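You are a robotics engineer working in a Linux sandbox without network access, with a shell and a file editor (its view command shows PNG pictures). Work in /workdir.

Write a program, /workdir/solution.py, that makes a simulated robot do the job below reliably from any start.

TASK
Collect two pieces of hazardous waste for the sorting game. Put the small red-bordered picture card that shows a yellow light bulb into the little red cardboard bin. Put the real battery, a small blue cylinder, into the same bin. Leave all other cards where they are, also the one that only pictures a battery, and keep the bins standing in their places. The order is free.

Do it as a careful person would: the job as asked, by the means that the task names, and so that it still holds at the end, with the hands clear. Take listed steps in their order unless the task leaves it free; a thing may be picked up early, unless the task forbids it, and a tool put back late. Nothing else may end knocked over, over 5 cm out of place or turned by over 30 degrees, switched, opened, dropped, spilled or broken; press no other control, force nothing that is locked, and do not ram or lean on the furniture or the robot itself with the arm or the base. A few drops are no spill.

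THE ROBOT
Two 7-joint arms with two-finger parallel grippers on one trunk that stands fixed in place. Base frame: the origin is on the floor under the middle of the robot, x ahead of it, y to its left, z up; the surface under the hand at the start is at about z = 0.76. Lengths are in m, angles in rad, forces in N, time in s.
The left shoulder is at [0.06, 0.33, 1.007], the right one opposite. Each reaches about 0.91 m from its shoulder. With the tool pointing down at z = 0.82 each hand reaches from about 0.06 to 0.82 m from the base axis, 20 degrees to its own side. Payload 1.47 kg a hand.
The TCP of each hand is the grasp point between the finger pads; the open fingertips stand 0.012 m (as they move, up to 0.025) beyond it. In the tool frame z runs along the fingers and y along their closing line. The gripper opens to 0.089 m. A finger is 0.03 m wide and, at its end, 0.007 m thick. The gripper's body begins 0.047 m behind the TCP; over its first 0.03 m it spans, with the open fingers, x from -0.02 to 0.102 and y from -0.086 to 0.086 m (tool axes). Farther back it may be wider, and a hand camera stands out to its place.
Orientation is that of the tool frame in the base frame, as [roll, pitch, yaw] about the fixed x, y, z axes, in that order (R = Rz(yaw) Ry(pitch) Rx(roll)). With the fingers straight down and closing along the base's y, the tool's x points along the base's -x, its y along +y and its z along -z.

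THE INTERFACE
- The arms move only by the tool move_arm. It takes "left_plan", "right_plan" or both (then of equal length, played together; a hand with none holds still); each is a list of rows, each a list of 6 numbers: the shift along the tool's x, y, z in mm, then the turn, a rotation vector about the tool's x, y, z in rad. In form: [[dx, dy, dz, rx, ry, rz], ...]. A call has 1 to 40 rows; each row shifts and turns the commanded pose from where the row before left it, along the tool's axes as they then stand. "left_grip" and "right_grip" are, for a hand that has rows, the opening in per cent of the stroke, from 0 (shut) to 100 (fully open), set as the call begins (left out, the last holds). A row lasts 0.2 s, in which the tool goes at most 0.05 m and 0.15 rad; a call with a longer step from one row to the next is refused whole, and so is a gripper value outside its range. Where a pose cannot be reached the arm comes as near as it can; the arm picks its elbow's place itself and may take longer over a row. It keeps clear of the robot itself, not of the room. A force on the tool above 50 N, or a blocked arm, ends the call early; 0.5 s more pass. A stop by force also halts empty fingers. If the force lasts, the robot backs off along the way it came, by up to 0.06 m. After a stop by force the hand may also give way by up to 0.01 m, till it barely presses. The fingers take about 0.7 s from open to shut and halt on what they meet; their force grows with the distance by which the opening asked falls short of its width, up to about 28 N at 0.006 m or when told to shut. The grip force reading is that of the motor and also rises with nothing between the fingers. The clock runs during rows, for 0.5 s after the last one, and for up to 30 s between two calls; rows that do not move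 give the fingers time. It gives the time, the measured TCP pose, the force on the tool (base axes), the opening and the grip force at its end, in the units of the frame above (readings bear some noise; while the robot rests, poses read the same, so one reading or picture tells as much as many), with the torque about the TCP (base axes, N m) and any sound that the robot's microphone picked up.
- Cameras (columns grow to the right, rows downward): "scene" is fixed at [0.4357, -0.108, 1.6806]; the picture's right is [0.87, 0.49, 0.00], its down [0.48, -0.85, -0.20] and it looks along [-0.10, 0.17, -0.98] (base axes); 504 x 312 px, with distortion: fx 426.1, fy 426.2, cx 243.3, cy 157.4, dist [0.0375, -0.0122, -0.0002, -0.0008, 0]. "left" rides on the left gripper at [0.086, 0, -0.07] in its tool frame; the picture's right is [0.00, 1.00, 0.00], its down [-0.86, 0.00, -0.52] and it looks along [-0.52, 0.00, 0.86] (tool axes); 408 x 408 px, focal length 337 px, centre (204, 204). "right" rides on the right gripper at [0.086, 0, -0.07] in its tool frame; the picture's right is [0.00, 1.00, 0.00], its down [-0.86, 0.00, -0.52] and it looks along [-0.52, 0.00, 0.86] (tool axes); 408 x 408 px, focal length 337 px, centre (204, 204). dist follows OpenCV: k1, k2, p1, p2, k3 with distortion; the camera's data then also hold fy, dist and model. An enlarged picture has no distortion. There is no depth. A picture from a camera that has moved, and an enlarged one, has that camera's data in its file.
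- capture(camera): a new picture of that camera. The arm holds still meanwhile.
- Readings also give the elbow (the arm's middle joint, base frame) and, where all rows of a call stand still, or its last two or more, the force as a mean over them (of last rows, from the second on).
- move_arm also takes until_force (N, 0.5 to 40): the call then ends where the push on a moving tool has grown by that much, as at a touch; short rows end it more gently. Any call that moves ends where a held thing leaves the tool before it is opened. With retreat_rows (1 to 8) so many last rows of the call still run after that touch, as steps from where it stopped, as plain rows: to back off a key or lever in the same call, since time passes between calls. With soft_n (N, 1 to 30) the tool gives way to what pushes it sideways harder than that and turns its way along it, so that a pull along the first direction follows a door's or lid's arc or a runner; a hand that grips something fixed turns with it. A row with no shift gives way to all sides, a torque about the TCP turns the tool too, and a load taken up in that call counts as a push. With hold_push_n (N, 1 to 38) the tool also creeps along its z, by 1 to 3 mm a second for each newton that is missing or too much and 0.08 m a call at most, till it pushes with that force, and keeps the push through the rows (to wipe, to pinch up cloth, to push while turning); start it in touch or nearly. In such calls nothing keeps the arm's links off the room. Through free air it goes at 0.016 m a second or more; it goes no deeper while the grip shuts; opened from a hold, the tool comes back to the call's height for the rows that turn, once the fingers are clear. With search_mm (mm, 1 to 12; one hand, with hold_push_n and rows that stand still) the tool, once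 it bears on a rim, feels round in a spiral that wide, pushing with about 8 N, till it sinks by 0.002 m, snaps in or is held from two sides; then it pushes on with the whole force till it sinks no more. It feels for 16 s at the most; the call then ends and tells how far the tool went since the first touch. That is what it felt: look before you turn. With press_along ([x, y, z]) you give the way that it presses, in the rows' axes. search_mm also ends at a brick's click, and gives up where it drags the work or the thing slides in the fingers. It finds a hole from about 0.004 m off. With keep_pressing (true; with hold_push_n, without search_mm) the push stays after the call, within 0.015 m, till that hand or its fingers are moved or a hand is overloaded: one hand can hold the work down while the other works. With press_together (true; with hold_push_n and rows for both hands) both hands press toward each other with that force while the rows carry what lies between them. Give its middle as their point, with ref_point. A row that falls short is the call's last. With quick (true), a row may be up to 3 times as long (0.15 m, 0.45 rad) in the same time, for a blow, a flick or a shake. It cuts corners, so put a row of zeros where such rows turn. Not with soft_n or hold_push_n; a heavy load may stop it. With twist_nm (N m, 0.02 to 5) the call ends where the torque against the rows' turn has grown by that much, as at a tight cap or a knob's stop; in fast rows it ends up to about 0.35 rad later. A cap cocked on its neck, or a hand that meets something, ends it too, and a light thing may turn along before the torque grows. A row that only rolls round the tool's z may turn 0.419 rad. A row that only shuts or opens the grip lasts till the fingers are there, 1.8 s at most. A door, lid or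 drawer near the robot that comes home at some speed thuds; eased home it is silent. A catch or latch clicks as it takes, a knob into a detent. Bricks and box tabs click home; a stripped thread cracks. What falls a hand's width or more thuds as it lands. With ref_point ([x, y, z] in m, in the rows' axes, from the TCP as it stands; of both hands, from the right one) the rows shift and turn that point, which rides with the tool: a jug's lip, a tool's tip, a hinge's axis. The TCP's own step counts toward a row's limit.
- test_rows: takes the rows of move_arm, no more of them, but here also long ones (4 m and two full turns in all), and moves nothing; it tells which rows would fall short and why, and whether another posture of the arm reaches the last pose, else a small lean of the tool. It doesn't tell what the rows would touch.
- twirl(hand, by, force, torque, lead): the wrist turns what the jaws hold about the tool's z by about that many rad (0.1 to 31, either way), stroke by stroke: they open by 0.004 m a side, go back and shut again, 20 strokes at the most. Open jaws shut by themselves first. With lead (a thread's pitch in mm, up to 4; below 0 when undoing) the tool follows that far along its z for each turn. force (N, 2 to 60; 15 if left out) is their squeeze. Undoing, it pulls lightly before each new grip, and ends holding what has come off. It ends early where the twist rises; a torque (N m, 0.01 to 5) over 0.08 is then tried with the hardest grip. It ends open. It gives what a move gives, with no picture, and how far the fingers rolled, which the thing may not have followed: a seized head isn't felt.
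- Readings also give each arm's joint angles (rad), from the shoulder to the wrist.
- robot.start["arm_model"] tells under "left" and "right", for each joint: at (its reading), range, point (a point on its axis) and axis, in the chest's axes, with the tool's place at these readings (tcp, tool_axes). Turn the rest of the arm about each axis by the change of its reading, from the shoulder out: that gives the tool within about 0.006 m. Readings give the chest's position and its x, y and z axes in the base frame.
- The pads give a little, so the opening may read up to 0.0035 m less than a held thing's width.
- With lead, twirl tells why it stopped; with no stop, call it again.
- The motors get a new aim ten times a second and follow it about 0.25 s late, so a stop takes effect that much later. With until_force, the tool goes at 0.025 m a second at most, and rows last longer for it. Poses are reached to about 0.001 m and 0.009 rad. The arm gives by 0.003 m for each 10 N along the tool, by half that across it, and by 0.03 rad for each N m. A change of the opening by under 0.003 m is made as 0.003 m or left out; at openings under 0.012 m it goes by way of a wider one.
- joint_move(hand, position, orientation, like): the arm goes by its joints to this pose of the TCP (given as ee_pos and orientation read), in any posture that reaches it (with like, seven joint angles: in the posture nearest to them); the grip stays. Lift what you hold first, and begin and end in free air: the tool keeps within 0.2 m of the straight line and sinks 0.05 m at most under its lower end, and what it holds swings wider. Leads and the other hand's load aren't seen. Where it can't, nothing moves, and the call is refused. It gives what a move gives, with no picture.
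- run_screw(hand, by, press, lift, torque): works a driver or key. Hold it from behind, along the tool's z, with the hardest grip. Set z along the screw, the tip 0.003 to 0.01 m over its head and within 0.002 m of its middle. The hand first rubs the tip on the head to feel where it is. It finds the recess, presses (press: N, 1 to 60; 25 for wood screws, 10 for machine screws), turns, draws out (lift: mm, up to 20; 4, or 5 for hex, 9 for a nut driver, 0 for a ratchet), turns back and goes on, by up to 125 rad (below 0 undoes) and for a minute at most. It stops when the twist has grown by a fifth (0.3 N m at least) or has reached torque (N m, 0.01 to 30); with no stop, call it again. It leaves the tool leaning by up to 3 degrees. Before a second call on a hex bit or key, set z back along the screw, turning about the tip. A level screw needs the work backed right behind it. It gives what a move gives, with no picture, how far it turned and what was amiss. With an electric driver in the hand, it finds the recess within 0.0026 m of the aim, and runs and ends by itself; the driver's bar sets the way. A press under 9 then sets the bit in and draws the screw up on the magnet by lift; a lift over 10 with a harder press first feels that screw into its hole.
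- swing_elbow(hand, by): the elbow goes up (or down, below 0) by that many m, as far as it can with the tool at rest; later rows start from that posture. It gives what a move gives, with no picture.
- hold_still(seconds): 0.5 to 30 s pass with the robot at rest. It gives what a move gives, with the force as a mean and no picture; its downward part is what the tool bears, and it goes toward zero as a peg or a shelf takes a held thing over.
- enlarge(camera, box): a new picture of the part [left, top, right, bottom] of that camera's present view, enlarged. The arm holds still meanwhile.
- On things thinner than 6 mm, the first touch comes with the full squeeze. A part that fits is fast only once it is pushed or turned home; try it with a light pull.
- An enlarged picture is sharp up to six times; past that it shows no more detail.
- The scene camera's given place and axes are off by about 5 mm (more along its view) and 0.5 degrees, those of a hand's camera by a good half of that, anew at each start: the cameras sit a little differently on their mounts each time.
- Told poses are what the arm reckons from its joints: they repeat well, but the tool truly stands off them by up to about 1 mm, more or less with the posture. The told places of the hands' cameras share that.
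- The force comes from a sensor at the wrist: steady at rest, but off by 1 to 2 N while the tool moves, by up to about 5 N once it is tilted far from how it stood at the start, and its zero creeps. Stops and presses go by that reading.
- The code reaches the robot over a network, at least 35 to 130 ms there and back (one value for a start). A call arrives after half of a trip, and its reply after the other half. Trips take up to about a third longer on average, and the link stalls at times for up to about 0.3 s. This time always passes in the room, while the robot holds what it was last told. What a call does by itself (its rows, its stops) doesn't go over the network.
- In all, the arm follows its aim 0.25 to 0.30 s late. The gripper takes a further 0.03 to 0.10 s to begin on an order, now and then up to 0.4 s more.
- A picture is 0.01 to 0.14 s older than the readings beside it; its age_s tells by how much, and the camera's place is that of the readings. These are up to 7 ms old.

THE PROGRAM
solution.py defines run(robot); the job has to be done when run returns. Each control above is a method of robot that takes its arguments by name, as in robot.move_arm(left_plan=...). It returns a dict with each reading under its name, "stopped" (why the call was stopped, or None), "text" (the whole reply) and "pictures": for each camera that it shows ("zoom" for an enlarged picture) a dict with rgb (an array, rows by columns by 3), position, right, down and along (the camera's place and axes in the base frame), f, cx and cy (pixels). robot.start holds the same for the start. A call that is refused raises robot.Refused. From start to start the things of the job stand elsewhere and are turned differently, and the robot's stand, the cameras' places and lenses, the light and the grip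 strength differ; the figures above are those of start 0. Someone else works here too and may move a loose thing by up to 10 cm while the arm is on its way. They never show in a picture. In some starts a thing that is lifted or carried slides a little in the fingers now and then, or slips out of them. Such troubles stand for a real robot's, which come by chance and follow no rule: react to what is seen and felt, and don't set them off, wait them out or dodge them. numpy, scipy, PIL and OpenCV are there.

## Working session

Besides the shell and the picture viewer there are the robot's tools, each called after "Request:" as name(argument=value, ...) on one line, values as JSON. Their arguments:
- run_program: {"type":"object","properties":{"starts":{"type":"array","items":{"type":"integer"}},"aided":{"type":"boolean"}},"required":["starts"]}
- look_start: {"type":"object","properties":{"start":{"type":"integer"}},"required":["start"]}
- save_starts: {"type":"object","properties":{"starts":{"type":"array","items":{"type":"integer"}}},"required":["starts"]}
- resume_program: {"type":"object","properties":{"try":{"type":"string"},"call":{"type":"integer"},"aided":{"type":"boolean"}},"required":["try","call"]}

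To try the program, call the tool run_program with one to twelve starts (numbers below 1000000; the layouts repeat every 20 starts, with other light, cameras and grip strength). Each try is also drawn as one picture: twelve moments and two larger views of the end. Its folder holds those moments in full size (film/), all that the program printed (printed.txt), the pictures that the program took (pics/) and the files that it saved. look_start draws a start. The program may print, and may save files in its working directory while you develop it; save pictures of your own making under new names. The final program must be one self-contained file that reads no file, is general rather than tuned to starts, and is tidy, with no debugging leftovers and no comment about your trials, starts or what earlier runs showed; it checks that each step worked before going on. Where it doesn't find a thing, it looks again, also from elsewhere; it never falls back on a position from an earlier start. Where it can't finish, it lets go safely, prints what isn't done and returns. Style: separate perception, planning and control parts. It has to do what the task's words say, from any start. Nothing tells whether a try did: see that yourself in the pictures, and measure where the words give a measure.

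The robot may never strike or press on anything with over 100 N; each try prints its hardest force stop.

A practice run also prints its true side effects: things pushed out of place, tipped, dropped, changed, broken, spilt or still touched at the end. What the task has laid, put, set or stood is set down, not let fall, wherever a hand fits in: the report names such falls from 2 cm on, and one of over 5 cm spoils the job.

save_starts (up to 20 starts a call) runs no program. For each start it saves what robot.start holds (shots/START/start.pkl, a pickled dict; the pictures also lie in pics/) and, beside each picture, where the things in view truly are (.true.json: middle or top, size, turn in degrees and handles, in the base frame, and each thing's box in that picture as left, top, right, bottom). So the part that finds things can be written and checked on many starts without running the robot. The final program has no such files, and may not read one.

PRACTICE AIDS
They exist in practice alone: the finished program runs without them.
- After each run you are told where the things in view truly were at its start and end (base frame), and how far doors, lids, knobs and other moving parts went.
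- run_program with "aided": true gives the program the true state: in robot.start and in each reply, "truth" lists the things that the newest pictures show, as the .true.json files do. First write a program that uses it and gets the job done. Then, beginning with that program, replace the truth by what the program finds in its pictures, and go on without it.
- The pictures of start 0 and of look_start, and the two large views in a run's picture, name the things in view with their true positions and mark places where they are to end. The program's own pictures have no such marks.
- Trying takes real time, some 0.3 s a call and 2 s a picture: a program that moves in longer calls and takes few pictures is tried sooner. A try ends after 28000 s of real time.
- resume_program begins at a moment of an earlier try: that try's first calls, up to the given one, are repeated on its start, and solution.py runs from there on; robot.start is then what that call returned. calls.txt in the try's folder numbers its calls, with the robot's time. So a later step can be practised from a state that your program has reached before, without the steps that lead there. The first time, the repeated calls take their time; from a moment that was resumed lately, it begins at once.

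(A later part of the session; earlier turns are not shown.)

```bash
cd /workdir && ls && cat build.sh && wc -l src/*.py && cat src/a_head.py src/c_planning.py
```

```text
__pycache__
build.sh
dev
lg.sh
pics
runs
shots
solution.py
src
start0
cd /workdir; cat src/a_head.py src/b_perception.py src/c_planning.py src/d_control.py > dev/sol.py
cp dev/sol.py solution.py; [ "$1" = debug ] && cat dev/debug_tail.py >> solution.py; [ -n "$2" ] && cat $2 >> solution.py; python3 -m py_compile solution.py
  125 src/a_head.py
  437 src/b_perception.py
  243 src/c_planning.py
  537 src/d_control.py
 1342 total
"""Put the light bulb card and the real battery into the red bin.

The file has four parts: geometry (shapes of the things and of the hand),
perception (pictures to poses), planning (poses to grasps, routes and drop-off
places) and control (moves, and the job with its checks).
Lengths are in metres, angles in radians, places in the base frame.
"""
import itertools
from dataclasses import dataclass, replace
from functools import cached_property

import cv2
import numpy as np
from scipy.optimize import minimize
from scipy.spatial.transform import Rotation

# ----------------------------------------------------------------------------
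# Geometry
# ----------------------------------------------------------------------------

TABLE_Z = 0.76
BIN_HEIGHT = 0.05
RIM_Z = TABLE_Z + BIN_HEIGHT
CARD_SIDE, CARD_FIELD, CARD_THICKNESS = 0.030, 0.0246, 0.0027
BATTERY_LENGTH, BATTERY_DIAMETER = 0.050, 0.0144
SLEEVE_LENGTH, COLLAR_LENGTH = 0.037, 0.0105     # the battery's blue and silver parts

WASTE = CARD, BATTERY = "light bulb card", "battery"
BINS = RED_BIN, GREEN_BIN = "red bin", "green bin"

HANDS = ("left", "right")
SIDE = {"left": 1.0, "right": -1.0}
FINGER_HALF_WIDTH = 0.015
CAMERA_IN_TOOL = np.array([0.086, 0.0, -0.07])
TIP_LIFT = {CARD: 0.0, BATTERY: 0.0025}     # fingertips above the underside of a held thing


def unit(angle):
    return np.array([np.cos(angle), np.sin(angle)])


def turn(angle):
    """Matrix of a turn in the plane."""
    return np.column_stack([unit(angle), unit(angle + np.pi / 2)])


def wrap(angle, period=2 * np.pi):
    return (angle + period / 2) % period - period / 2


def box(xs, ys, zs):
    return np.array(list(itertools.product(xs, ys, zs)), float)


def square(side, z):
    return box((-side / 2, side / 2), (-side / 2, side / 2), (z,))


def hull(points):
    """Convex outline of points in the plane, its inside to the left of each edge."""
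    return points[cv2.convexHull(points.astype(np.float32), returnPoints=False)[:, 0]]


def tip_reach(opening):
    """How far the fingertips stand beyond the TCP; they swing out as they close."""
    return float(np.interp(opening, [0.0, 0.014, 0.029, 0.040, 0.053, 0.070, 0.089],
                           [0.0243, 0.0252, 0.025, 0.0241, 0.0224, 0.0185, 0.0123]))


# A bin is a wedge with slightly bulging sides; its x axis points to the wide end.
BIN_RIM = np.array([[44.2, 28.2], [21.3, 28.3], [-1.7, 26.8], [-24.7, 23.5], [-47.7, 18.5],
                    [-44.9, -20.1], [-21.7, -24.2], [1.4, -27.1], [24.5, -28.7],
                    [47.6, -29.1]]) / 1000
BIN_FOOT = np.array([[44.4, 33.0], [-47.3, 18.9], [-44.7, -20.3], [48.8, -27.9]]) / 1000
BIN_SHAPE = np.array([[*p, BIN_HEIGHT] for p in BIN_RIM] + [[*p, 0.0] for p in BIN_FOOT])

# Corner points of each thing as it rests on the table; the battery's x axis points to its collar.
SHAPES = {
    CARD: square(CARD_SIDE, CARD_THICKNESS),
    BATTERY: np.array([[end * BATTERY_LENGTH / 2, *((unit(a) + [0, 1]) * BATTERY_DIAMETER / 2)]
                       for end in (-1, 1) for a in np.arange(12) * np.pi / 6]),
    RED_BIN: BIN_SHAPE,
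    GREEN_BIN: BIN_SHAPE,
}


@dataclass(frozen=True, eq=False)
class Thing:
    """A thing resting on the table, and how well a picture bore it out (0 to 1)."""
    kind: str
    xy: np.ndarray
    yaw: float
    score: float = 0.0

    def to_base(self, points):
        """Base frame places of points given in the thing's own frame."""
        flat = points[:, :2] @ turn(self.yaw).T + self.xy
        return flat if points.shape[1] == 2 else np.column_stack([flat, points[:, 2] + TABLE_Z])

    @property
    def axis(self):
        return np.append(unit(self.yaw), 0.0)

    @property
    def corners(self):
        return self.to_base(SHAPES[self.kind])

    @cached_property
    def footprint(self):
        return hull(self.corners[:, :2])

    def distance(self, points):
        """Distance of points from the footprint, below 0 inside it."""
        start = self.footprint
        edge = np.roll(start, -1, axis=0) - start
        offset = np.atleast_2d(points)[:, None] - start
        share = np.clip((offset * edge).sum(2) / ((edge ** 2).sum(1) + 1e-18), 0, 1)
        nearest = np.linalg.norm(offset - share[..., None] * edge, axis=2).min(1)
        inside = (edge[:, 0] * offset[..., 1] >= edge[:, 1] * offset[..., 0]).all(1)
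        return np.where(inside, -nearest, nearest)

    def covers(self, xy):
        return self.distance(xy)[0] < 0


# ----------------------------------------------------------------------------
# Planning
# ----------------------------------------------------------------------------

SHOULDER_X, SHOULDER_Y, SHOULDER_Z = 0.06, 0.33, 1.007
ARM_LENGTH, WRIST_OFFSET, WRIST_TO_TIPS = 0.637, 0.076, 0.272
WRIST_MARGIN = 0.3           # turn kept from where the last joint's range has its gap
KNUCKLE = 0.022              # a finger's thickness at the height of a bin's rim

# Heights of the fingertips.
RELEASE_Z = TABLE_Z + 0.021      # the highest from which a thing is let go
TRAVEL_Z = RIM_Z + 0.025
LOOK_Z = TABLE_Z + 0.155
PARK_Z = TABLE_Z + 0.29
SURVEY_Z = TABLE_Z + 0.34

# Where the fingers go along the bin's axis, and how low. The battery is gripped across the
# bin, which is roomy enough for that only near its wide end and short of the knuckles.
BIN_STATION = {CARD: 0.002, BATTERY: 0.014}
BIN_TIP_Z = {CARD: TABLE_Z + 0.0025, BATTERY: RIM_Z - 0.038}
BIN_LEAN = {CARD: (0.15, 0.2), BATTERY: (0.25, 0.08)}    # pitch and roll that its walls allow


def shoulder(hand):
    return np.array([SHOULDER_X, SIDE[hand] * SHOULDER_Y])


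def bearing(hand, xy):
    offset = xy - shoulder(hand)
    return np.arctan2(offset[1], offset[0])


def nearer_hand(xy):
    return "left" if xy[1] > 0 else "right"


def tool_axes(yaw, lean=(0.0, 0.0)):
    """Tool pointing down, its camera looking along yaw, its tips swung out by lean (x, y)."""
    tilt = Rotation.from_rotvec([lean[1], -lean[0], 0.0])
    return (tilt * Rotation.from_euler("z", yaw)).as_matrix() @ np.diag([-1.0, 1.0, -1.0])


@dataclass(frozen=True, eq=False)
class Stance:
    """Where a hand's fingertips stand over the table. The fingers close across yaw."""
    hand: str
    xy: np.ndarray
    yaw: float
    lean: tuple = (0.0, 0.0)

    @property
    def strain(self):
        """A cost that grows with the lean and near the ends of the arm's range."""
        stretch = np.linalg.norm(self.xy - shoulder(self.hand))
        twist = abs(abs(self.yaw - bearing(self.hand, self.xy)) - np.pi)
        return (30 * np.linalg.norm(self.lean) + 5 * max(0.0, stretch - 0.62)
                + max(0.0, twist - 2.5))


def stance_at(hand, xy, yaw, top_z=TRAVEL_Z, pitch=0.0, roll=0.0):
    """The most upright stance that the arm reaches up to top_z, or None.

    pitch and roll limit the lean along and across yaw.
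    """
    outward = bearing(hand, xy)
    twist = (SIDE[hand] * (yaw - outward)) % (2 * np.pi)
    if not WRIST_MARGIN < twist < 2 * np.pi - WRIST_MARGIN:
        return None
    limits = np.array([pitch, roll])
    reach = WRIST_OFFSET + np.sqrt(ARM_LENGTH ** 2 - (top_z + WRIST_TO_TIPS - SHOULDER_Z) ** 2)
    for amount in np.arange(0, 0.6, 0.02):
        lean = turn(yaw) @ np.clip(amount * unit(outward - yaw), -limits, limits)
        if np.linalg.norm(xy - WRIST_TO_TIPS * np.sin(lean) - shoulder(hand)) < reach:
            return Stance(hand, xy, outward + SIDE[hand] * twist, tuple(lean))
    return None


def parking_stance(hand):
    return Stance(hand, np.array([0.34, SIDE[hand] * 0.52]), SIDE[hand] * 1.6)


def survey_stances():
    """Pairs of stances from which the two hand cameras see the table, the usual one first."""
    for x, y, yaw in ((0.44, 0.22, 0.0), (0.60, 0.20, np.pi), (0.50, 0.42, 1.0),
                      (0.56, 0.17, 0.1)):
        yield [Stance(hand, np.array([x, SIDE[hand] * y]), SIDE[hand] * yaw) for hand in HANDS]


def clearance(points, obstacles):
    return min((float(other.distance(points).min()) for other in obstacles), default=1.0)


def sight_blocked(xy, yaw, bins, depth):
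    """Whether a bin stands within depth of a place on the camera's side."""
    return clearance(xy - np.linspace(0.02, depth, 6)[:, None] * unit(yaw), bins) < 0.008


def plan_look(hands, xy, yaws, bins, avoid=None):
    """A stance at LOOK_Z whose camera looks steeply down on xy, not along the yaw to avoid."""
    options = []
    for hand, step in itertools.product(hands, range(16)):
        yaw = yaws[hand] + step * np.pi / 8
        for setback in (0.0, 0.05, 0.1, 0.15):
            stance = stance_at(hand, xy - setback * unit(bearing(hand, xy)), yaw, LOOK_Z, 0.1, 0.1)
            if stance:
                cost = (0.2 * stance.strain + 30 * setback + 0.3 * abs(stance.yaw - yaws[hand])
                        + 2 * hands.index(hand) + 3 * sight_blocked(xy, yaw, bins, 0.05)
                        + 3 * (avoid is not None and abs(wrap(yaw - avoid)) < 1.5))
                options.append((cost, stance))
                break
    return min(options, key=lambda option: option[0], default=(0, None))[1]


@dataclass(frozen=True, eq=False)
class Grasp:
    kind: str
    stance: Stance
    skew: float        # the hand's yaw less the thing's
    span: float        # the thing's width between the fingers
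    opening: float     # the opening on the way down
    square: bool       # held so that it can go into the bin

    def resembles(self, other):
        return (np.linalg.norm(self.stance.xy - other.stance.xy) < 0.02
                and abs(wrap(self.stance.yaw - other.stance.yaw, np.pi)) < 0.3)


def finger_outline(xy, yaw, opening):
    """Points that cover what the fingers take up below the height of a bin's rim."""
    across = np.linspace(-1, 1, 21) * (opening / 2 + KNUCKLE)
    along = np.linspace(-1, 1, 7) * FINGER_HALF_WIDTH
    return np.array(list(itertools.product(along, across))) @ turn(yaw).T + xy


def plan_grasp(thing, obstacles, target, yaws, misses):
    """The best grasp that stays clear of the obstacles, or None.

    A square grasp is taken wherever one fits. A skew one only serves to bring the thing
    out into the open. Grasps like those that missed before rank lower.
    """
    period = np.pi / 2 if thing.kind == CARD else np.pi
    bins = [other for other in obstacles if other.kind in BINS]
    near = [other for other in obstacles if other.distance(thing.xy)[0] < 0.09]
    deliveries = {hand: plan_delivery(hand, thing.kind, 0.0, target, yaws[hand]) for hand in HANDS}
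    options = []
    for skew in np.arange(24) * np.pi / 12:
        yaw = thing.yaw + skew
        is_square = abs(wrap(skew, period)) < 1e-6
        span = float(np.ptp(thing.footprint @ unit(yaw + np.pi / 2)))
        for shift, spare in itertools.product((0, 0.004, -0.004, 0.008, -0.008, 0.012, -0.012),
                                              (0.013, 0.007)):
            xy = thing.xy + shift * unit(yaw)
            gap = clearance(finger_outline(xy, yaw, span + spare), near) if near else 1.0
            if gap < 0.001:
                continue
            for hand in HANDS:
                stance = stance_at(hand, xy, yaw, pitch=0.2, roll=0.03)
                if not stance:
                    continue
                delivery = deliveries[hand]
                grasp = Grasp(thing.kind, stance, skew, span, span + spare, is_square)
                cost = (stance.strain + (delivery.strain if delivery else 4.0)
                        + 0.25 * abs(stance.yaw - yaws[hand]) + 20 * (not is_square)
                        + 250 * abs(shift) - 150 * spare + 900 * max(0.0, 0.008 - gap)
                        + 2 * sight_blocked(thing.xy, yaw, bins, 0.075)
                        + 6 * sum(grasp.resembles(miss) for miss in misses))
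                options.append((cost, grasp))
            if gap > 0.008:
                break
    return min(options, key=lambda option: option[0], default=(0, None))[1]


def plan_delivery(hand, kind, ahead, target, yaw_now):
    """The stance from which a held thing goes straight down into the bin, or None.

    ahead is how far the thing's middle sits ahead of the fingers' middle.
    """
    pitch, roll = BIN_LEAN[kind] if hand == nearer_hand(target.xy) else (0.06, 0.0)
    options = []
    for sign in (1, -1):
        if kind == CARD:
            yaw = target.yaw + sign * np.pi / 2
            local = [BIN_STATION[kind], -sign * ahead / 2]
            fits = abs(ahead) < 0.009
        else:
            yaw = target.yaw + (1 - sign) * np.pi / 2
            local = [min(BIN_STATION[kind], BIN_STATION[kind] + 0.002 - sign * ahead), 0.0005]
            fits = local[0] > BIN_STATION[kind] - 0.007
        xy, across = target.to_base(np.array([local]))[0], unit(yaw + np.pi / 2)
        stance = stance_at(hand, xy, yaw, pitch=pitch, roll=roll)
        if stance:      # rolled fingers are centred halfway up the walls, not at their tips
            xy = xy + across * (across @ stance.lean) * 0.6 * BIN_HEIGHT
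            stance = stance_at(hand, xy, yaw, pitch=pitch, roll=roll)
        if fits and stance:
            cost = (stance.strain + 0.25 * abs(stance.yaw - yaw_now)
                    + 150 * (BIN_STATION[kind] - local[0]))
            options.append((cost, stance))
    return min(options, key=lambda option: option[0], default=(0, None))[1]


def plan_rest(start, table, obstacles, target):
    """A stance over open table where a held thing can wait for a new grasp, or None."""
    places, room = table.open_places(0.03)
    for other in obstacles:
        room = np.minimum(room, other.distance(places))
    stretch = np.linalg.norm(places - shoulder(nearer_hand(target.xy)), axis=1)
    costs = (np.linalg.norm(places - start.xy, axis=1)
             + 0.7 * np.linalg.norm(places - target.xy, axis=1)
             + 15 * np.maximum(0, 0.07 - room) + 15 * np.maximum(0, stretch - 0.66))
    for index in np.argsort(costs):
        for change in (0.0, 0.7, -0.7):
            stance = stance_at(start.hand, places[index], start.yaw + change)
            if stance and room[index] >= 0.03:
                return stance
    return None


def plan_route(start, goal, table, avoided):
    """Stances that lead to the goal without carrying a thing over the avoided bins."""
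    def cost(*corners):
        legs = list(zip(corners, corners[1:]))
        total = 0.0
        for a, b in legs:
            points = np.linspace(a, b, 20)
            nearness = sum(np.clip(1 - other.distance(points) / 0.05, 0, 1) for other in avoided)
            total += np.linalg.norm(b - a) * (1 + 12 * np.mean(nearness ** 2))
        return total

    direct = cost(start.xy, goal.xy)
    if direct < np.linalg.norm(goal.xy - start.xy) + 0.02:
        return [goal]
    detours = [(cost(start.xy, via, goal.xy), via) for via in table.open_places(0.04)[0][::2]]
    for total, via in sorted(detours, key=lambda detour: detour[0]):
        if total > direct:
            break
        first, second = np.linalg.norm(via - start.xy), np.linalg.norm(goal.xy - via)
        yaw = start.yaw + (goal.yaw - start.yaw) * first / (first + second)
        stance = stance_at(goal.hand, via, yaw)
        if stance and abs(stance.yaw - yaw) < 0.1:
            return [stance, goal]
    return [goal]
```

```bash
cd /workdir && cat src/d_control.py
```

```text
# ----------------------------------------------------------------------------
# Control
# ----------------------------------------------------------------------------

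STROKE = 0.0888
MAX_ROWS, ROW_TURN = 40, 0.13
FREE_STEP, CARRY_STEP, LIFT_STEP, FEEL_STEP, TOUCH_STEP = 0.04, 0.025, 0.012, 0.004, 0.001
TOUCH_FORCE = 3.0
TIP_PRELOAD = 0.001          # keeps closing fingertips down on the table
STRAY = 0.13                 # how far a thing may be moved, or bounce after a slip
ATTEMPTS = 14

# Openings asked short of a thing's width, stage by stage. A card could buckle, so its grip
# is tightened only for as long as its width gives by no more than GIVE.
SQUEEZES = {CARD: (0.0015, 0.005, 0.012), BATTERY: (0.015,)}
GIVE = 0.0008
RELEASE_GAP = {CARD: 0.0055, BATTERY: 0.0036}


class Setback(Exception):
    """A step didn't work out; the job may look again and retry."""


class Impasse(Exception):
    """A thing is not to be seen from anywhere, or is out of reach."""


class Arms:
    """Moves the hands between stances, and keeps their newest readings."""

    def __init__(self, robot):
        self.robot = robot
        self.reading = robot.start
        self.aim = {hand: self._measured(hand) for hand in HANDS}

    def _measured(self, hand):
        axes = Rotation.from_euler("xyz", self.reading[f"{hand}_orientation"]).as_matrix()
        return np.array(self.reading[f"{hand}_ee_pos"], float), axes

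    def opening(self, hand):
        return float(self.reading[f"{hand}_width"])

    def tips(self, hand):
        position, axes = self.aim[hand]
        return position + axes[:, 2] * tip_reach(self.opening(hand))

    def stance(self, hand):
        """The present stance, its yaw counted the way the last joint is wound."""
        axes, xy = self.aim[hand][1], self.tips(hand)[:2]
        wound = bearing(hand, xy) + SIDE[hand] * (self.reading[f"{hand}_joint angles"][6] + np.pi)
        yaw = np.arctan2(-axes[1, 0] - axes[0, 1], axes[1, 1] - axes[0, 0])
        return Stance(hand, xy, wound + wrap(yaw - wound), tuple(np.arcsin(axes[:2, 2])))

    def yaws(self):
        return {hand: self.stance(hand).yaw for hand in HANDS}

    def grips(self, hand, span):
        """Whether the fingers press on something of about this width."""
        return (abs(self.opening(hand) - span) < 0.004
                and self.reading[f"{hand}_grip_force"] > 1.2)

    def _send(self, poses, opening=None, **options):
        """Play lists of poses, one for each moving hand; returns why it stopped, if it did."""
        for hand, path in poses.items():
            rows = []
            for position, axes in path:
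                last_position, last_axes = self.aim[hand]
                shift = last_axes.T @ (position - last_position) * 1000
                twist = Rotation.from_matrix(last_axes.T @ axes).as_rotvec()
                rows.append([float(value) for value in (*shift, *twist)])
                self.aim[hand] = position, axes
            options[f"{hand}_plan"] = rows
            if opening is not None:
                options[f"{hand}_grip"] = float(np.clip(100 * opening / STROKE, 0, 100))
        try:
            self.reading = self.robot.move_arm(**options)
            stopped = self.reading["stopped"]
        except self.robot.Refused as refusal:
            stopped = f"refused: {refusal}"
        for hand in poses:
            (aim, aim_axes), (position, axes) = self.aim[hand], self._measured(hand)
            twist = Rotation.from_matrix(aim_axes.T @ axes).as_rotvec()
            if np.linalg.norm(position - aim) > 0.006 or np.linalg.norm(twist) > 0.05:
                stopped = stopped or "the arm fell short"
            trust = 1.0 if stopped else 0.25
            self.aim[hand] = (aim + trust * (position - aim),
                              aim_axes @ Rotation.from_rotvec(trust * twist).as_matrix())
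        return stopped

    def _row_count(self, stance, z, step):
        now = self.stance(stance.hand)
        distance = np.linalg.norm(np.append(stance.xy, z) - self.tips(stance.hand))
        angle = abs(stance.yaw - now.yaw) + np.linalg.norm(np.subtract(stance.lean, now.lean))
        return int(np.ceil(max(distance / step, angle / ROW_TURN, 1)))

    def _line(self, stance, z, count, opening):
        """Poses on the straight way to a stance with the fingertips at height z."""
        now, start = self.stance(stance.hand), self.aim[stance.hand][0]
        reach = tip_reach(self.opening(stance.hand) if opening is None else opening)
        end = np.append(stance.xy, z) - tool_axes(stance.yaw, stance.lean)[:, 2] * reach
        states = np.linspace([*start, now.yaw, *now.lean], [*end, stance.yaw, *stance.lean],
                             count + 1)[1:]
        return [(state[:3], tool_axes(state[3], state[4:])) for state in states]

    def move(self, stances, z, step=FREE_STEP, opening=None):
        """Go straight through free air to one stance for each moving hand."""
        count = max(self._row_count(stance, z, step) for stance in stances)
        lines = {stance.hand: self._line(stance, z, count, opening) for stance in stances}
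        for first in range(0, count, MAX_ROWS):
            part = {hand: line[first:first + MAX_ROWS] for hand, line in lines.items()}
            stopped = self._send(part, opening)
            if stopped:
                raise Setback(f"a move ended early ({stopped})")

    def rise(self, hand, z, step=CARRY_STEP):
        """Go straight up to height z, unless the fingertips are there already."""
        if self.tips(hand)[2] < z - 0.003:
            self.move([self.stance(hand)], z, step)

    def feel_down(self, stance, z, step=FEEL_STEP):
        """Go slowly to height z, stopping at a touch; returns the height reached."""
        for _ in range(2):
            count = min(self._row_count(stance, z, step), MAX_ROWS)
            before = self.tips(stance.hand)[2]
            stopped = self._send({stance.hand: self._line(stance, z, count, None)},
                                 until_force=TOUCH_FORCE)
            reached = self.tips(stance.hand)[2]
            if not stopped or reached < z + 0.008 or before - reached < 0.002:
                break
        return reached

    def set_opening(self, hand, opening):
        self._send({hand: [self.aim[hand]] * 2}, opening)

    def squeeze(self, hand, span, stages):
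        """Close on a thing in stages; go back by one if the thing gives."""
        self.set_opening(hand, span - stages[0])
        width = self.opening(hand)
        for lighter, firmer in zip(stages, stages[1:]):
            self.set_opening(hand, span - firmer)
            if self.opening(hand) < width - GIVE:
                self.set_opening(hand, span - lighter)
                return

    def elbow_swing(self, hand):
        """How far the upper arm is rolled out of the posture with the elbow on top."""
        return abs(self.reading[f"{hand}_joint angles"][2])

    def raise_elbow(self, hand):
        """High in free air: undo a posture that would run the shoulder into its end stop."""
        if self.elbow_swing(hand) < 0.5:
            return
        stance, joints = self.stance(hand), self.reading[f"{hand}_joint angles"]
        outward = bearing(hand, stance.xy)
        like = [-SIDE[hand] * outward, 0.0, 0.0, joints[3], 0.0, joints[5],
                SIDE[hand] * (stance.yaw - outward) - np.pi]
        try:
            self.reading = self.robot.joint_move(
                hand=hand, position=self.reading[f"{hand}_ee_pos"],
                orientation=self.reading[f"{hand}_orientation"], like=[float(a) for a in like])
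        except self.robot.Refused:
            return
        self.aim[hand] = self._measured(hand)


class Eyes:
    """Takes pictures, and keeps what they have shown."""

    def __init__(self, robot, arms):
        self.robot, self.arms = robot, arms
        self.mounts = {hand: (np.zeros(3), SURE) for hand in HANDS}
        self.table = TableMap()
        self.known = {}
        self.card_was_lifted = False

    def view_of(self, camera, picture):
        if camera not in HANDS:
            return View(picture)
        opening = self.arms.opening(camera)
        if opening > STROKE - 0.002:
            self.mounts[camera] = max(self.mounts[camera], measure_mount(picture, opening),
                                      key=lambda fit: fit[1])
        view = View(picture, opening, self.mounts[camera][0])
        self.table.add(view)
        return view

    def look(self, camera):
        """A new view; the places of the bins are brought up to date from it."""
        view = self.view_of(camera, self.robot.capture(camera=camera)["pictures"][camera])
        for kind in BINS:
            seen = find(view, kind)
            if seen and (kind not in self.known or (seen[0].score > SURE and camera in HANDS)):
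                self.known[kind] = seen[0]
        return view

    def sightings(self, views, kind, near=None):
        """Sightings, the best first; of the unsure ones only those a stray move from near."""
        found = [thing for view in views for thing in find(view, kind)]
        if kind == CARD and self.card_was_lifted:
            found += [card for view in views for card in find_card_backs(view)
                      if self.table.was_bare(card.xy)]
        if near is not None:
            found = [thing for thing in found
                     if thing.score > SURE or np.linalg.norm(thing.xy - near) < STRAY]
        return sorted(found, key=lambda thing: -thing.score)

    def bins(self, but=None):
        return [self.known[kind] for kind in BINS if kind in self.known and kind != but]

    def obstacles(self, but):
        return [thing for kind, thing in self.known.items() if kind != but]


class Job:
    """The steps of the job, each checked by sight or by feel."""

    def __init__(self, robot):
        self.robot = robot
        self.arms = Arms(robot)
        self.eyes = Eyes(robot, self.arms)
        self.load = None        # the grasp on the thing in hand
        self.misses = []        # grasps that came to nothing
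        self.binned = set()     # what has been seen in the red bin

    # Getting about

    def park(self, hands):
        stances = [parking_stance(hand) for hand in hands]
        stances = [stance for stance in stances
                   if np.linalg.norm(self.arms.stance(stance.hand).xy - stance.xy) > 0.02]
        for stance in stances:
            self.arms.rise(stance.hand, TRAVEL_Z)
        if stances:
            self.arms.move(stances, PARK_Z)
        for stance in stances:
            self.arms.raise_elbow(stance.hand)

    def go(self, stance, z, opening=None):
        """Bring one hand to a stance above the bins, with the other out of its way."""
        self.park([hand for hand in HANDS if hand != stance.hand
                   or (self.arms.elbow_swing(hand) > 1.2 and not self.load)])
        self.arms.rise(stance.hand, TRAVEL_Z)
        if not self.load:
            self.arms.move([stance], z, opening=opening)
            return
        start = self.arms.stance(stance.hand)
        for corner in plan_route(start, stance, self.eyes.table, self.eyes.bins(but=RED_BIN)):
            self.arms.move([corner], z, CARRY_STEP)
            self.check_load()

    # Finding things

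    def survey(self, stances):
        for hand in HANDS:
            self.arms.rise(hand, TRAVEL_Z)
        self.park([hand for hand in HANDS if SIDE[hand] * self.arms.tips(hand)[1] < 0.05])
        self.arms.move(stances, SURVEY_Z, opening=STROKE)
        views = [self.eyes.look(hand) for hand in HANDS]
        for hand in HANDS:
            self.arms.raise_elbow(hand)
        return views

    def first_look(self):
        views = [self.eyes.view_of(hand, self.robot.start["pictures"][hand]) for hand in HANDS]
        views += self.survey(next(survey_stances()))
        for kind in SHAPES:
            seen = self.eyes.sightings(views, kind)
            if seen:
                self.eyes.known[kind] = seen[0]

    def leads(self, kind):
        """Places where a thing may be: where it was last, then whatever new views suggest."""
        if kind in self.eyes.known:
            yield self.eyes.known[kind].xy
        if self.load:
            return
        for stances in survey_stances():
            for thing in self.eyes.sightings(self.survey(stances), kind)[:3]:
                yield thing.xy
        self.park(HANDS)
        for thing in self.eyes.sightings([self.eyes.look("scene")], kind)[:3]:
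            yield thing.xy

    def close_looks(self, kind, xy, hand):
        """Sure sightings near xy, each with its view, from one side and then another."""
        hands = [hand] if self.load else sorted(HANDS, key=lambda other: other != hand)
        avoid = None
        for _ in range(3):
            stance = plan_look(hands, xy, self.arms.yaws(), self.eyes.bins(but=kind), avoid)
            if not stance:
                return
            self.go(stance, LOOK_Z, None if self.load else STROKE)
            view = self.eyes.look(stance.hand)
            seen = self.eyes.sightings([view], kind, near=xy)
            if seen and seen[0].score > SURE and in_plain_view(view, seen[0], []):
                self.eyes.known[kind] = seen[0]
                yield seen[0], view
            if seen and np.linalg.norm(seen[0].xy - xy) > 0.02:
                xy = seen[0].xy
            elif avoid is None:
                avoid = stance.yaw
            else:
                return

    def search(self, kind, hand=None):
        """The close looks of the first lead that bears out."""
        for xy in self.leads(kind):
            looks = self.close_looks(kind, xy, hand or nearer_hand(xy))
            first = next(looks, None)
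            if first:
                return itertools.chain([first], looks)
        if self.load:
            raise Setback(f"the {kind} is no longer where it was")
        self.eyes.known.pop(kind, None)
        raise Impasse(f"the {kind} is nowhere to be seen")

    def locate(self, kind, hand=None):
        return next(self.search(kind, hand))[0]

    def check_bin_for(self, kind, hand=None):
        """Look into the red bin, from a second side if need be, and note if the thing is there."""
        if any(shows_in_bin(view, container, kind)
               for container, view in self.search(RED_BIN, hand)):
            self.binned.add(kind)
            self.eyes.known.pop(kind, None)

    def last_look(self):
        """Strike off whatever lies beside the red bin after all."""
        views = self.survey(next(survey_stances()))
        container = self.eyes.known[RED_BIN]
        for kind in list(self.binned):
            beside = [lead.xy for lead in self.eyes.sightings(views, kind, near=container.xy)
                      if not container.covers(lead.xy)]
            if any(not container.covers(thing.xy) for xy in beside
                   for thing, _ in self.close_looks(kind, xy, nearer_hand(xy))):
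                self.binned.remove(kind)

    # Picking up

    def grasp_for(self, thing):
        return plan_grasp(thing, self.eyes.obstacles(but=thing.kind), self.eyes.known[RED_BIN],
                          self.arms.yaws(), self.misses)

    def look_again(self, thing, hand):
        """The thing as the hand on its way down sees it; a setback if it has gone."""
        view = self.eyes.look(hand)
        if not in_plain_view(view, thing, self.eyes.bins()):
            return thing
        seen = self.eyes.sightings([view], thing.kind, near=thing.xy)
        if seen:
            self.eyes.known[thing.kind] = seen[0]
            change = wrap(seen[0].yaw - thing.yaw, np.pi / 2 if thing.kind == CARD else 2 * np.pi)
            if np.linalg.norm(seen[0].xy - thing.xy) < 0.007 and abs(change) < 0.2:
                return replace(seen[0], yaw=thing.yaw + change) if seen[0].score > SURE else thing
        elif view.share(view.bare, thing.corners) < 0.2:
            return thing
        raise Setback(f"the {thing.kind} has moved")

    def pick(self, thing):
        kind, grasp = thing.kind, self.grasp_for(thing)
        if not grasp:
            raise Impasse(f"no hand can get at the {kind}")
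        stance, hand = grasp.stance, grasp.stance.hand
        self.go(stance, TRAVEL_Z, grasp.opening)
        self.arms.set_opening(hand, grasp.opening)

        corner_drop = FINGER_HALF_WIDTH * np.linalg.norm(stance.lean)
        for z in (TABLE_Z + 0.024, TABLE_Z + 0.006 + corner_drop):
            seen = self.look_again(thing, hand)
            stance = replace(stance, xy=stance.xy + seen.xy - thing.xy,
                             yaw=stance.yaw + seen.yaw - thing.yaw)
            thing = seen
            if clearance(finger_outline(stance.xy, stance.yaw, grasp.opening),
                         self.eyes.bins()) < -0.002:
                raise Setback(f"a bin is in the way of the fingers by the {kind}")
            if self.arms.feel_down(stance, z) > z + 0.003:
                self.misses.append(grasp)
                raise Setback(f"the fingers met something on the way down to the {kind}")
        self.look_again(thing, hand)

        floor = self.arms.feel_down(stance, TABLE_Z - 0.005, TOUCH_STEP)
        swing = tip_reach(grasp.span) - tip_reach(grasp.opening)
        lift = max(TIP_LIFT[kind] - corner_drop, 0.0) + swing - TIP_PRELOAD
        self.arms.move([stance], floor + lift)
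        self.arms.squeeze(hand, grasp.span, SQUEEZES[kind])
        if not self.arms.grips(hand, grasp.span):
            self.misses.append(grasp)
            self.arms.set_opening(hand, grasp.opening)
            raise Setback(f"the fingers didn't close on the {kind}")
        self.load = grasp
        self.eyes.card_was_lifted |= kind == CARD
        self.arms.rise(hand, TRAVEL_Z, LIFT_STEP)
        self.check_load()

    # Putting down

    def check_load(self):
        if not self.arms.grips(self.load.stance.hand, self.load.span):
            raise Setback(f"the {self.load.kind} slipped out")

    def unload(self):
        """Note that the thing that was in hand now lies somewhere under it."""
        stance = self.arms.stance(self.load.stance.hand)
        self.eyes.known[self.load.kind] = Thing(self.load.kind, stance.xy,
                                                stance.yaw - self.load.skew)
        self.load = None

    def release(self, gap):
        """Open the fingers a little and draw them straight up."""
        hand = self.load.stance.hand
        held = self.arms.opening(hand)
        for _ in range(2):
            self.arms.set_opening(hand, max(self.load.span, held) + gap)
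            if self.arms.opening(hand) > held + gap / 2:
                self.unload()
                self.arms.rise(hand, TRAVEL_Z, LIFT_STEP)
                return
        raise Setback(f"the fingers didn't let go of the {self.load.kind}")

    def put_in_bin(self):
        """Set the held thing down in the red bin; False if this grasp can't do that."""
        kind, hand = self.load.kind, self.load.stance.hand
        for _ in range(7):
            before = self.eyes.known[RED_BIN]
            ahead = held_offset(self.eyes.look(hand), kind, self.load.skew) or 0.0
            target, now = self.eyes.known[RED_BIN], self.arms.stance(hand)
            stance = plan_delivery(hand, kind, ahead, target, now.yaw)
            if not stance:
                return False
            arrived = np.linalg.norm(stance.xy - now.xy) < 0.004 and abs(stance.yaw - now.yaw) < 0.1
            if not arrived:
                self.go(stance, TRAVEL_Z)
            elif target is before:
                self.locate(RED_BIN, hand)
            else:
                self.arms.move([stance], TRAVEL_Z - 0.008, CARRY_STEP)
                reached = self.arms.feel_down(stance, BIN_TIP_Z[kind])
                self.check_load()
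                if reached < RELEASE_Z:
                    self.release(RELEASE_GAP[kind])
                    return True
                self.arms.rise(hand, TRAVEL_Z, LIFT_STEP)
        return False

    def put_on_table(self):
        """Set the held thing down in the open, within reach of the hand nearer the bin."""
        kind, hand = self.load.kind, self.load.stance.hand
        stance = plan_rest(self.arms.stance(hand), self.eyes.table, self.eyes.obstacles(but=kind),
                           self.eyes.known[RED_BIN]) or self.load.stance
        self.go(stance, TRAVEL_Z)
        if self.arms.feel_down(stance, TABLE_Z + 0.008) < TABLE_Z + 0.01:
            self.arms.feel_down(stance, TABLE_Z - 0.003, TOUCH_STEP)
        self.check_load()
        if self.arms.tips(hand)[2] > RELEASE_Z:
            self.arms.rise(hand, TRAVEL_Z, LIFT_STEP)
            self.eyes.look(hand)
            raise Setback(f"something is in the way of the {kind} on the table")
        self.release(0.008)

    # The job

    def recover(self):
        """After a setback: note a lost load, and bring the fingers up clear of the bins."""
        for hand, _ in itertools.product(HANDS, range(3)):
            if self.load and not self.arms.grips(self.load.stance.hand, self.load.span):
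                self.unload()
            try:
                self.arms.rise(hand, TRAVEL_Z, LIFT_STEP)
            except Setback as setback:
                print(f"Setback: {setback}")

    def attempt(self, step, *arguments):
        """Take a step; after a setback get ready for another, and return False."""
        try:
            step(*arguments)
            return True
        except Setback as setback:
            print(f"Setback: {setback}")
            self.recover()
            return False

    def advance(self, kind):
        """Bring a thing into the red bin, or else to a better place for the next grasp."""
        known = self.eyes.known
        if RED_BIN not in known:
            self.locate(RED_BIN)
        if self.load:
            self.put_on_table()
        if kind not in known or known[RED_BIN].distance(known[kind].xy)[0] < 0.05:
            self.check_bin_for(kind)
            if kind in self.binned:
                return
        if not any(plan_delivery(hand, kind, 0.0, known[RED_BIN], 0.0) for hand in HANDS):
            del known[RED_BIN]
            raise Impasse("the red bin is out of reach")
        rough = self.grasp_for(known[kind]) if kind in known else None
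        thing = self.locate(kind, rough.stance.hand if rough else None)
        if known[RED_BIN].covers(thing.xy):
            self.binned.add(kind)
            return
        self.pick(thing)
        hand = self.load.stance.hand
        if self.load.square and self.put_in_bin():
            self.check_bin_for(kind, hand)
        else:
            self.put_on_table()

    def collect(self):
        attempts = dict.fromkeys(WASTE, ATTEMPTS)
        while pending := [kind for kind in WASTE if attempts[kind] > 0 and kind not in self.binned]:
            kind = pending[0]
            attempts[kind] -= 1
            try:
                self.attempt(self.advance, kind)
            except Impasse as impasse:
                print(f"Impasse: {impasse}")
                attempts[kind] -= ATTEMPTS // 3

    def withdraw(self):
        """Set down whatever is still in hand, and take both hands clear."""
        if self.load:
            self.put_on_table()
        self.park(HANDS)


def run(robot):
    job = Job(robot)
    job.attempt(job.first_look)
    job.collect()
    if job.binned == set(WASTE):
        job.attempt(job.last_look)
        job.collect()
    if not any(job.attempt(job.withdraw) for _ in range(3)):
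        print("Not done: the hands are not clear.")
    for kind in WASTE:
        print(f"The {kind} is in the red bin." if kind in job.binned
              else f"Not done: the {kind} was not seen in the red bin.")
```

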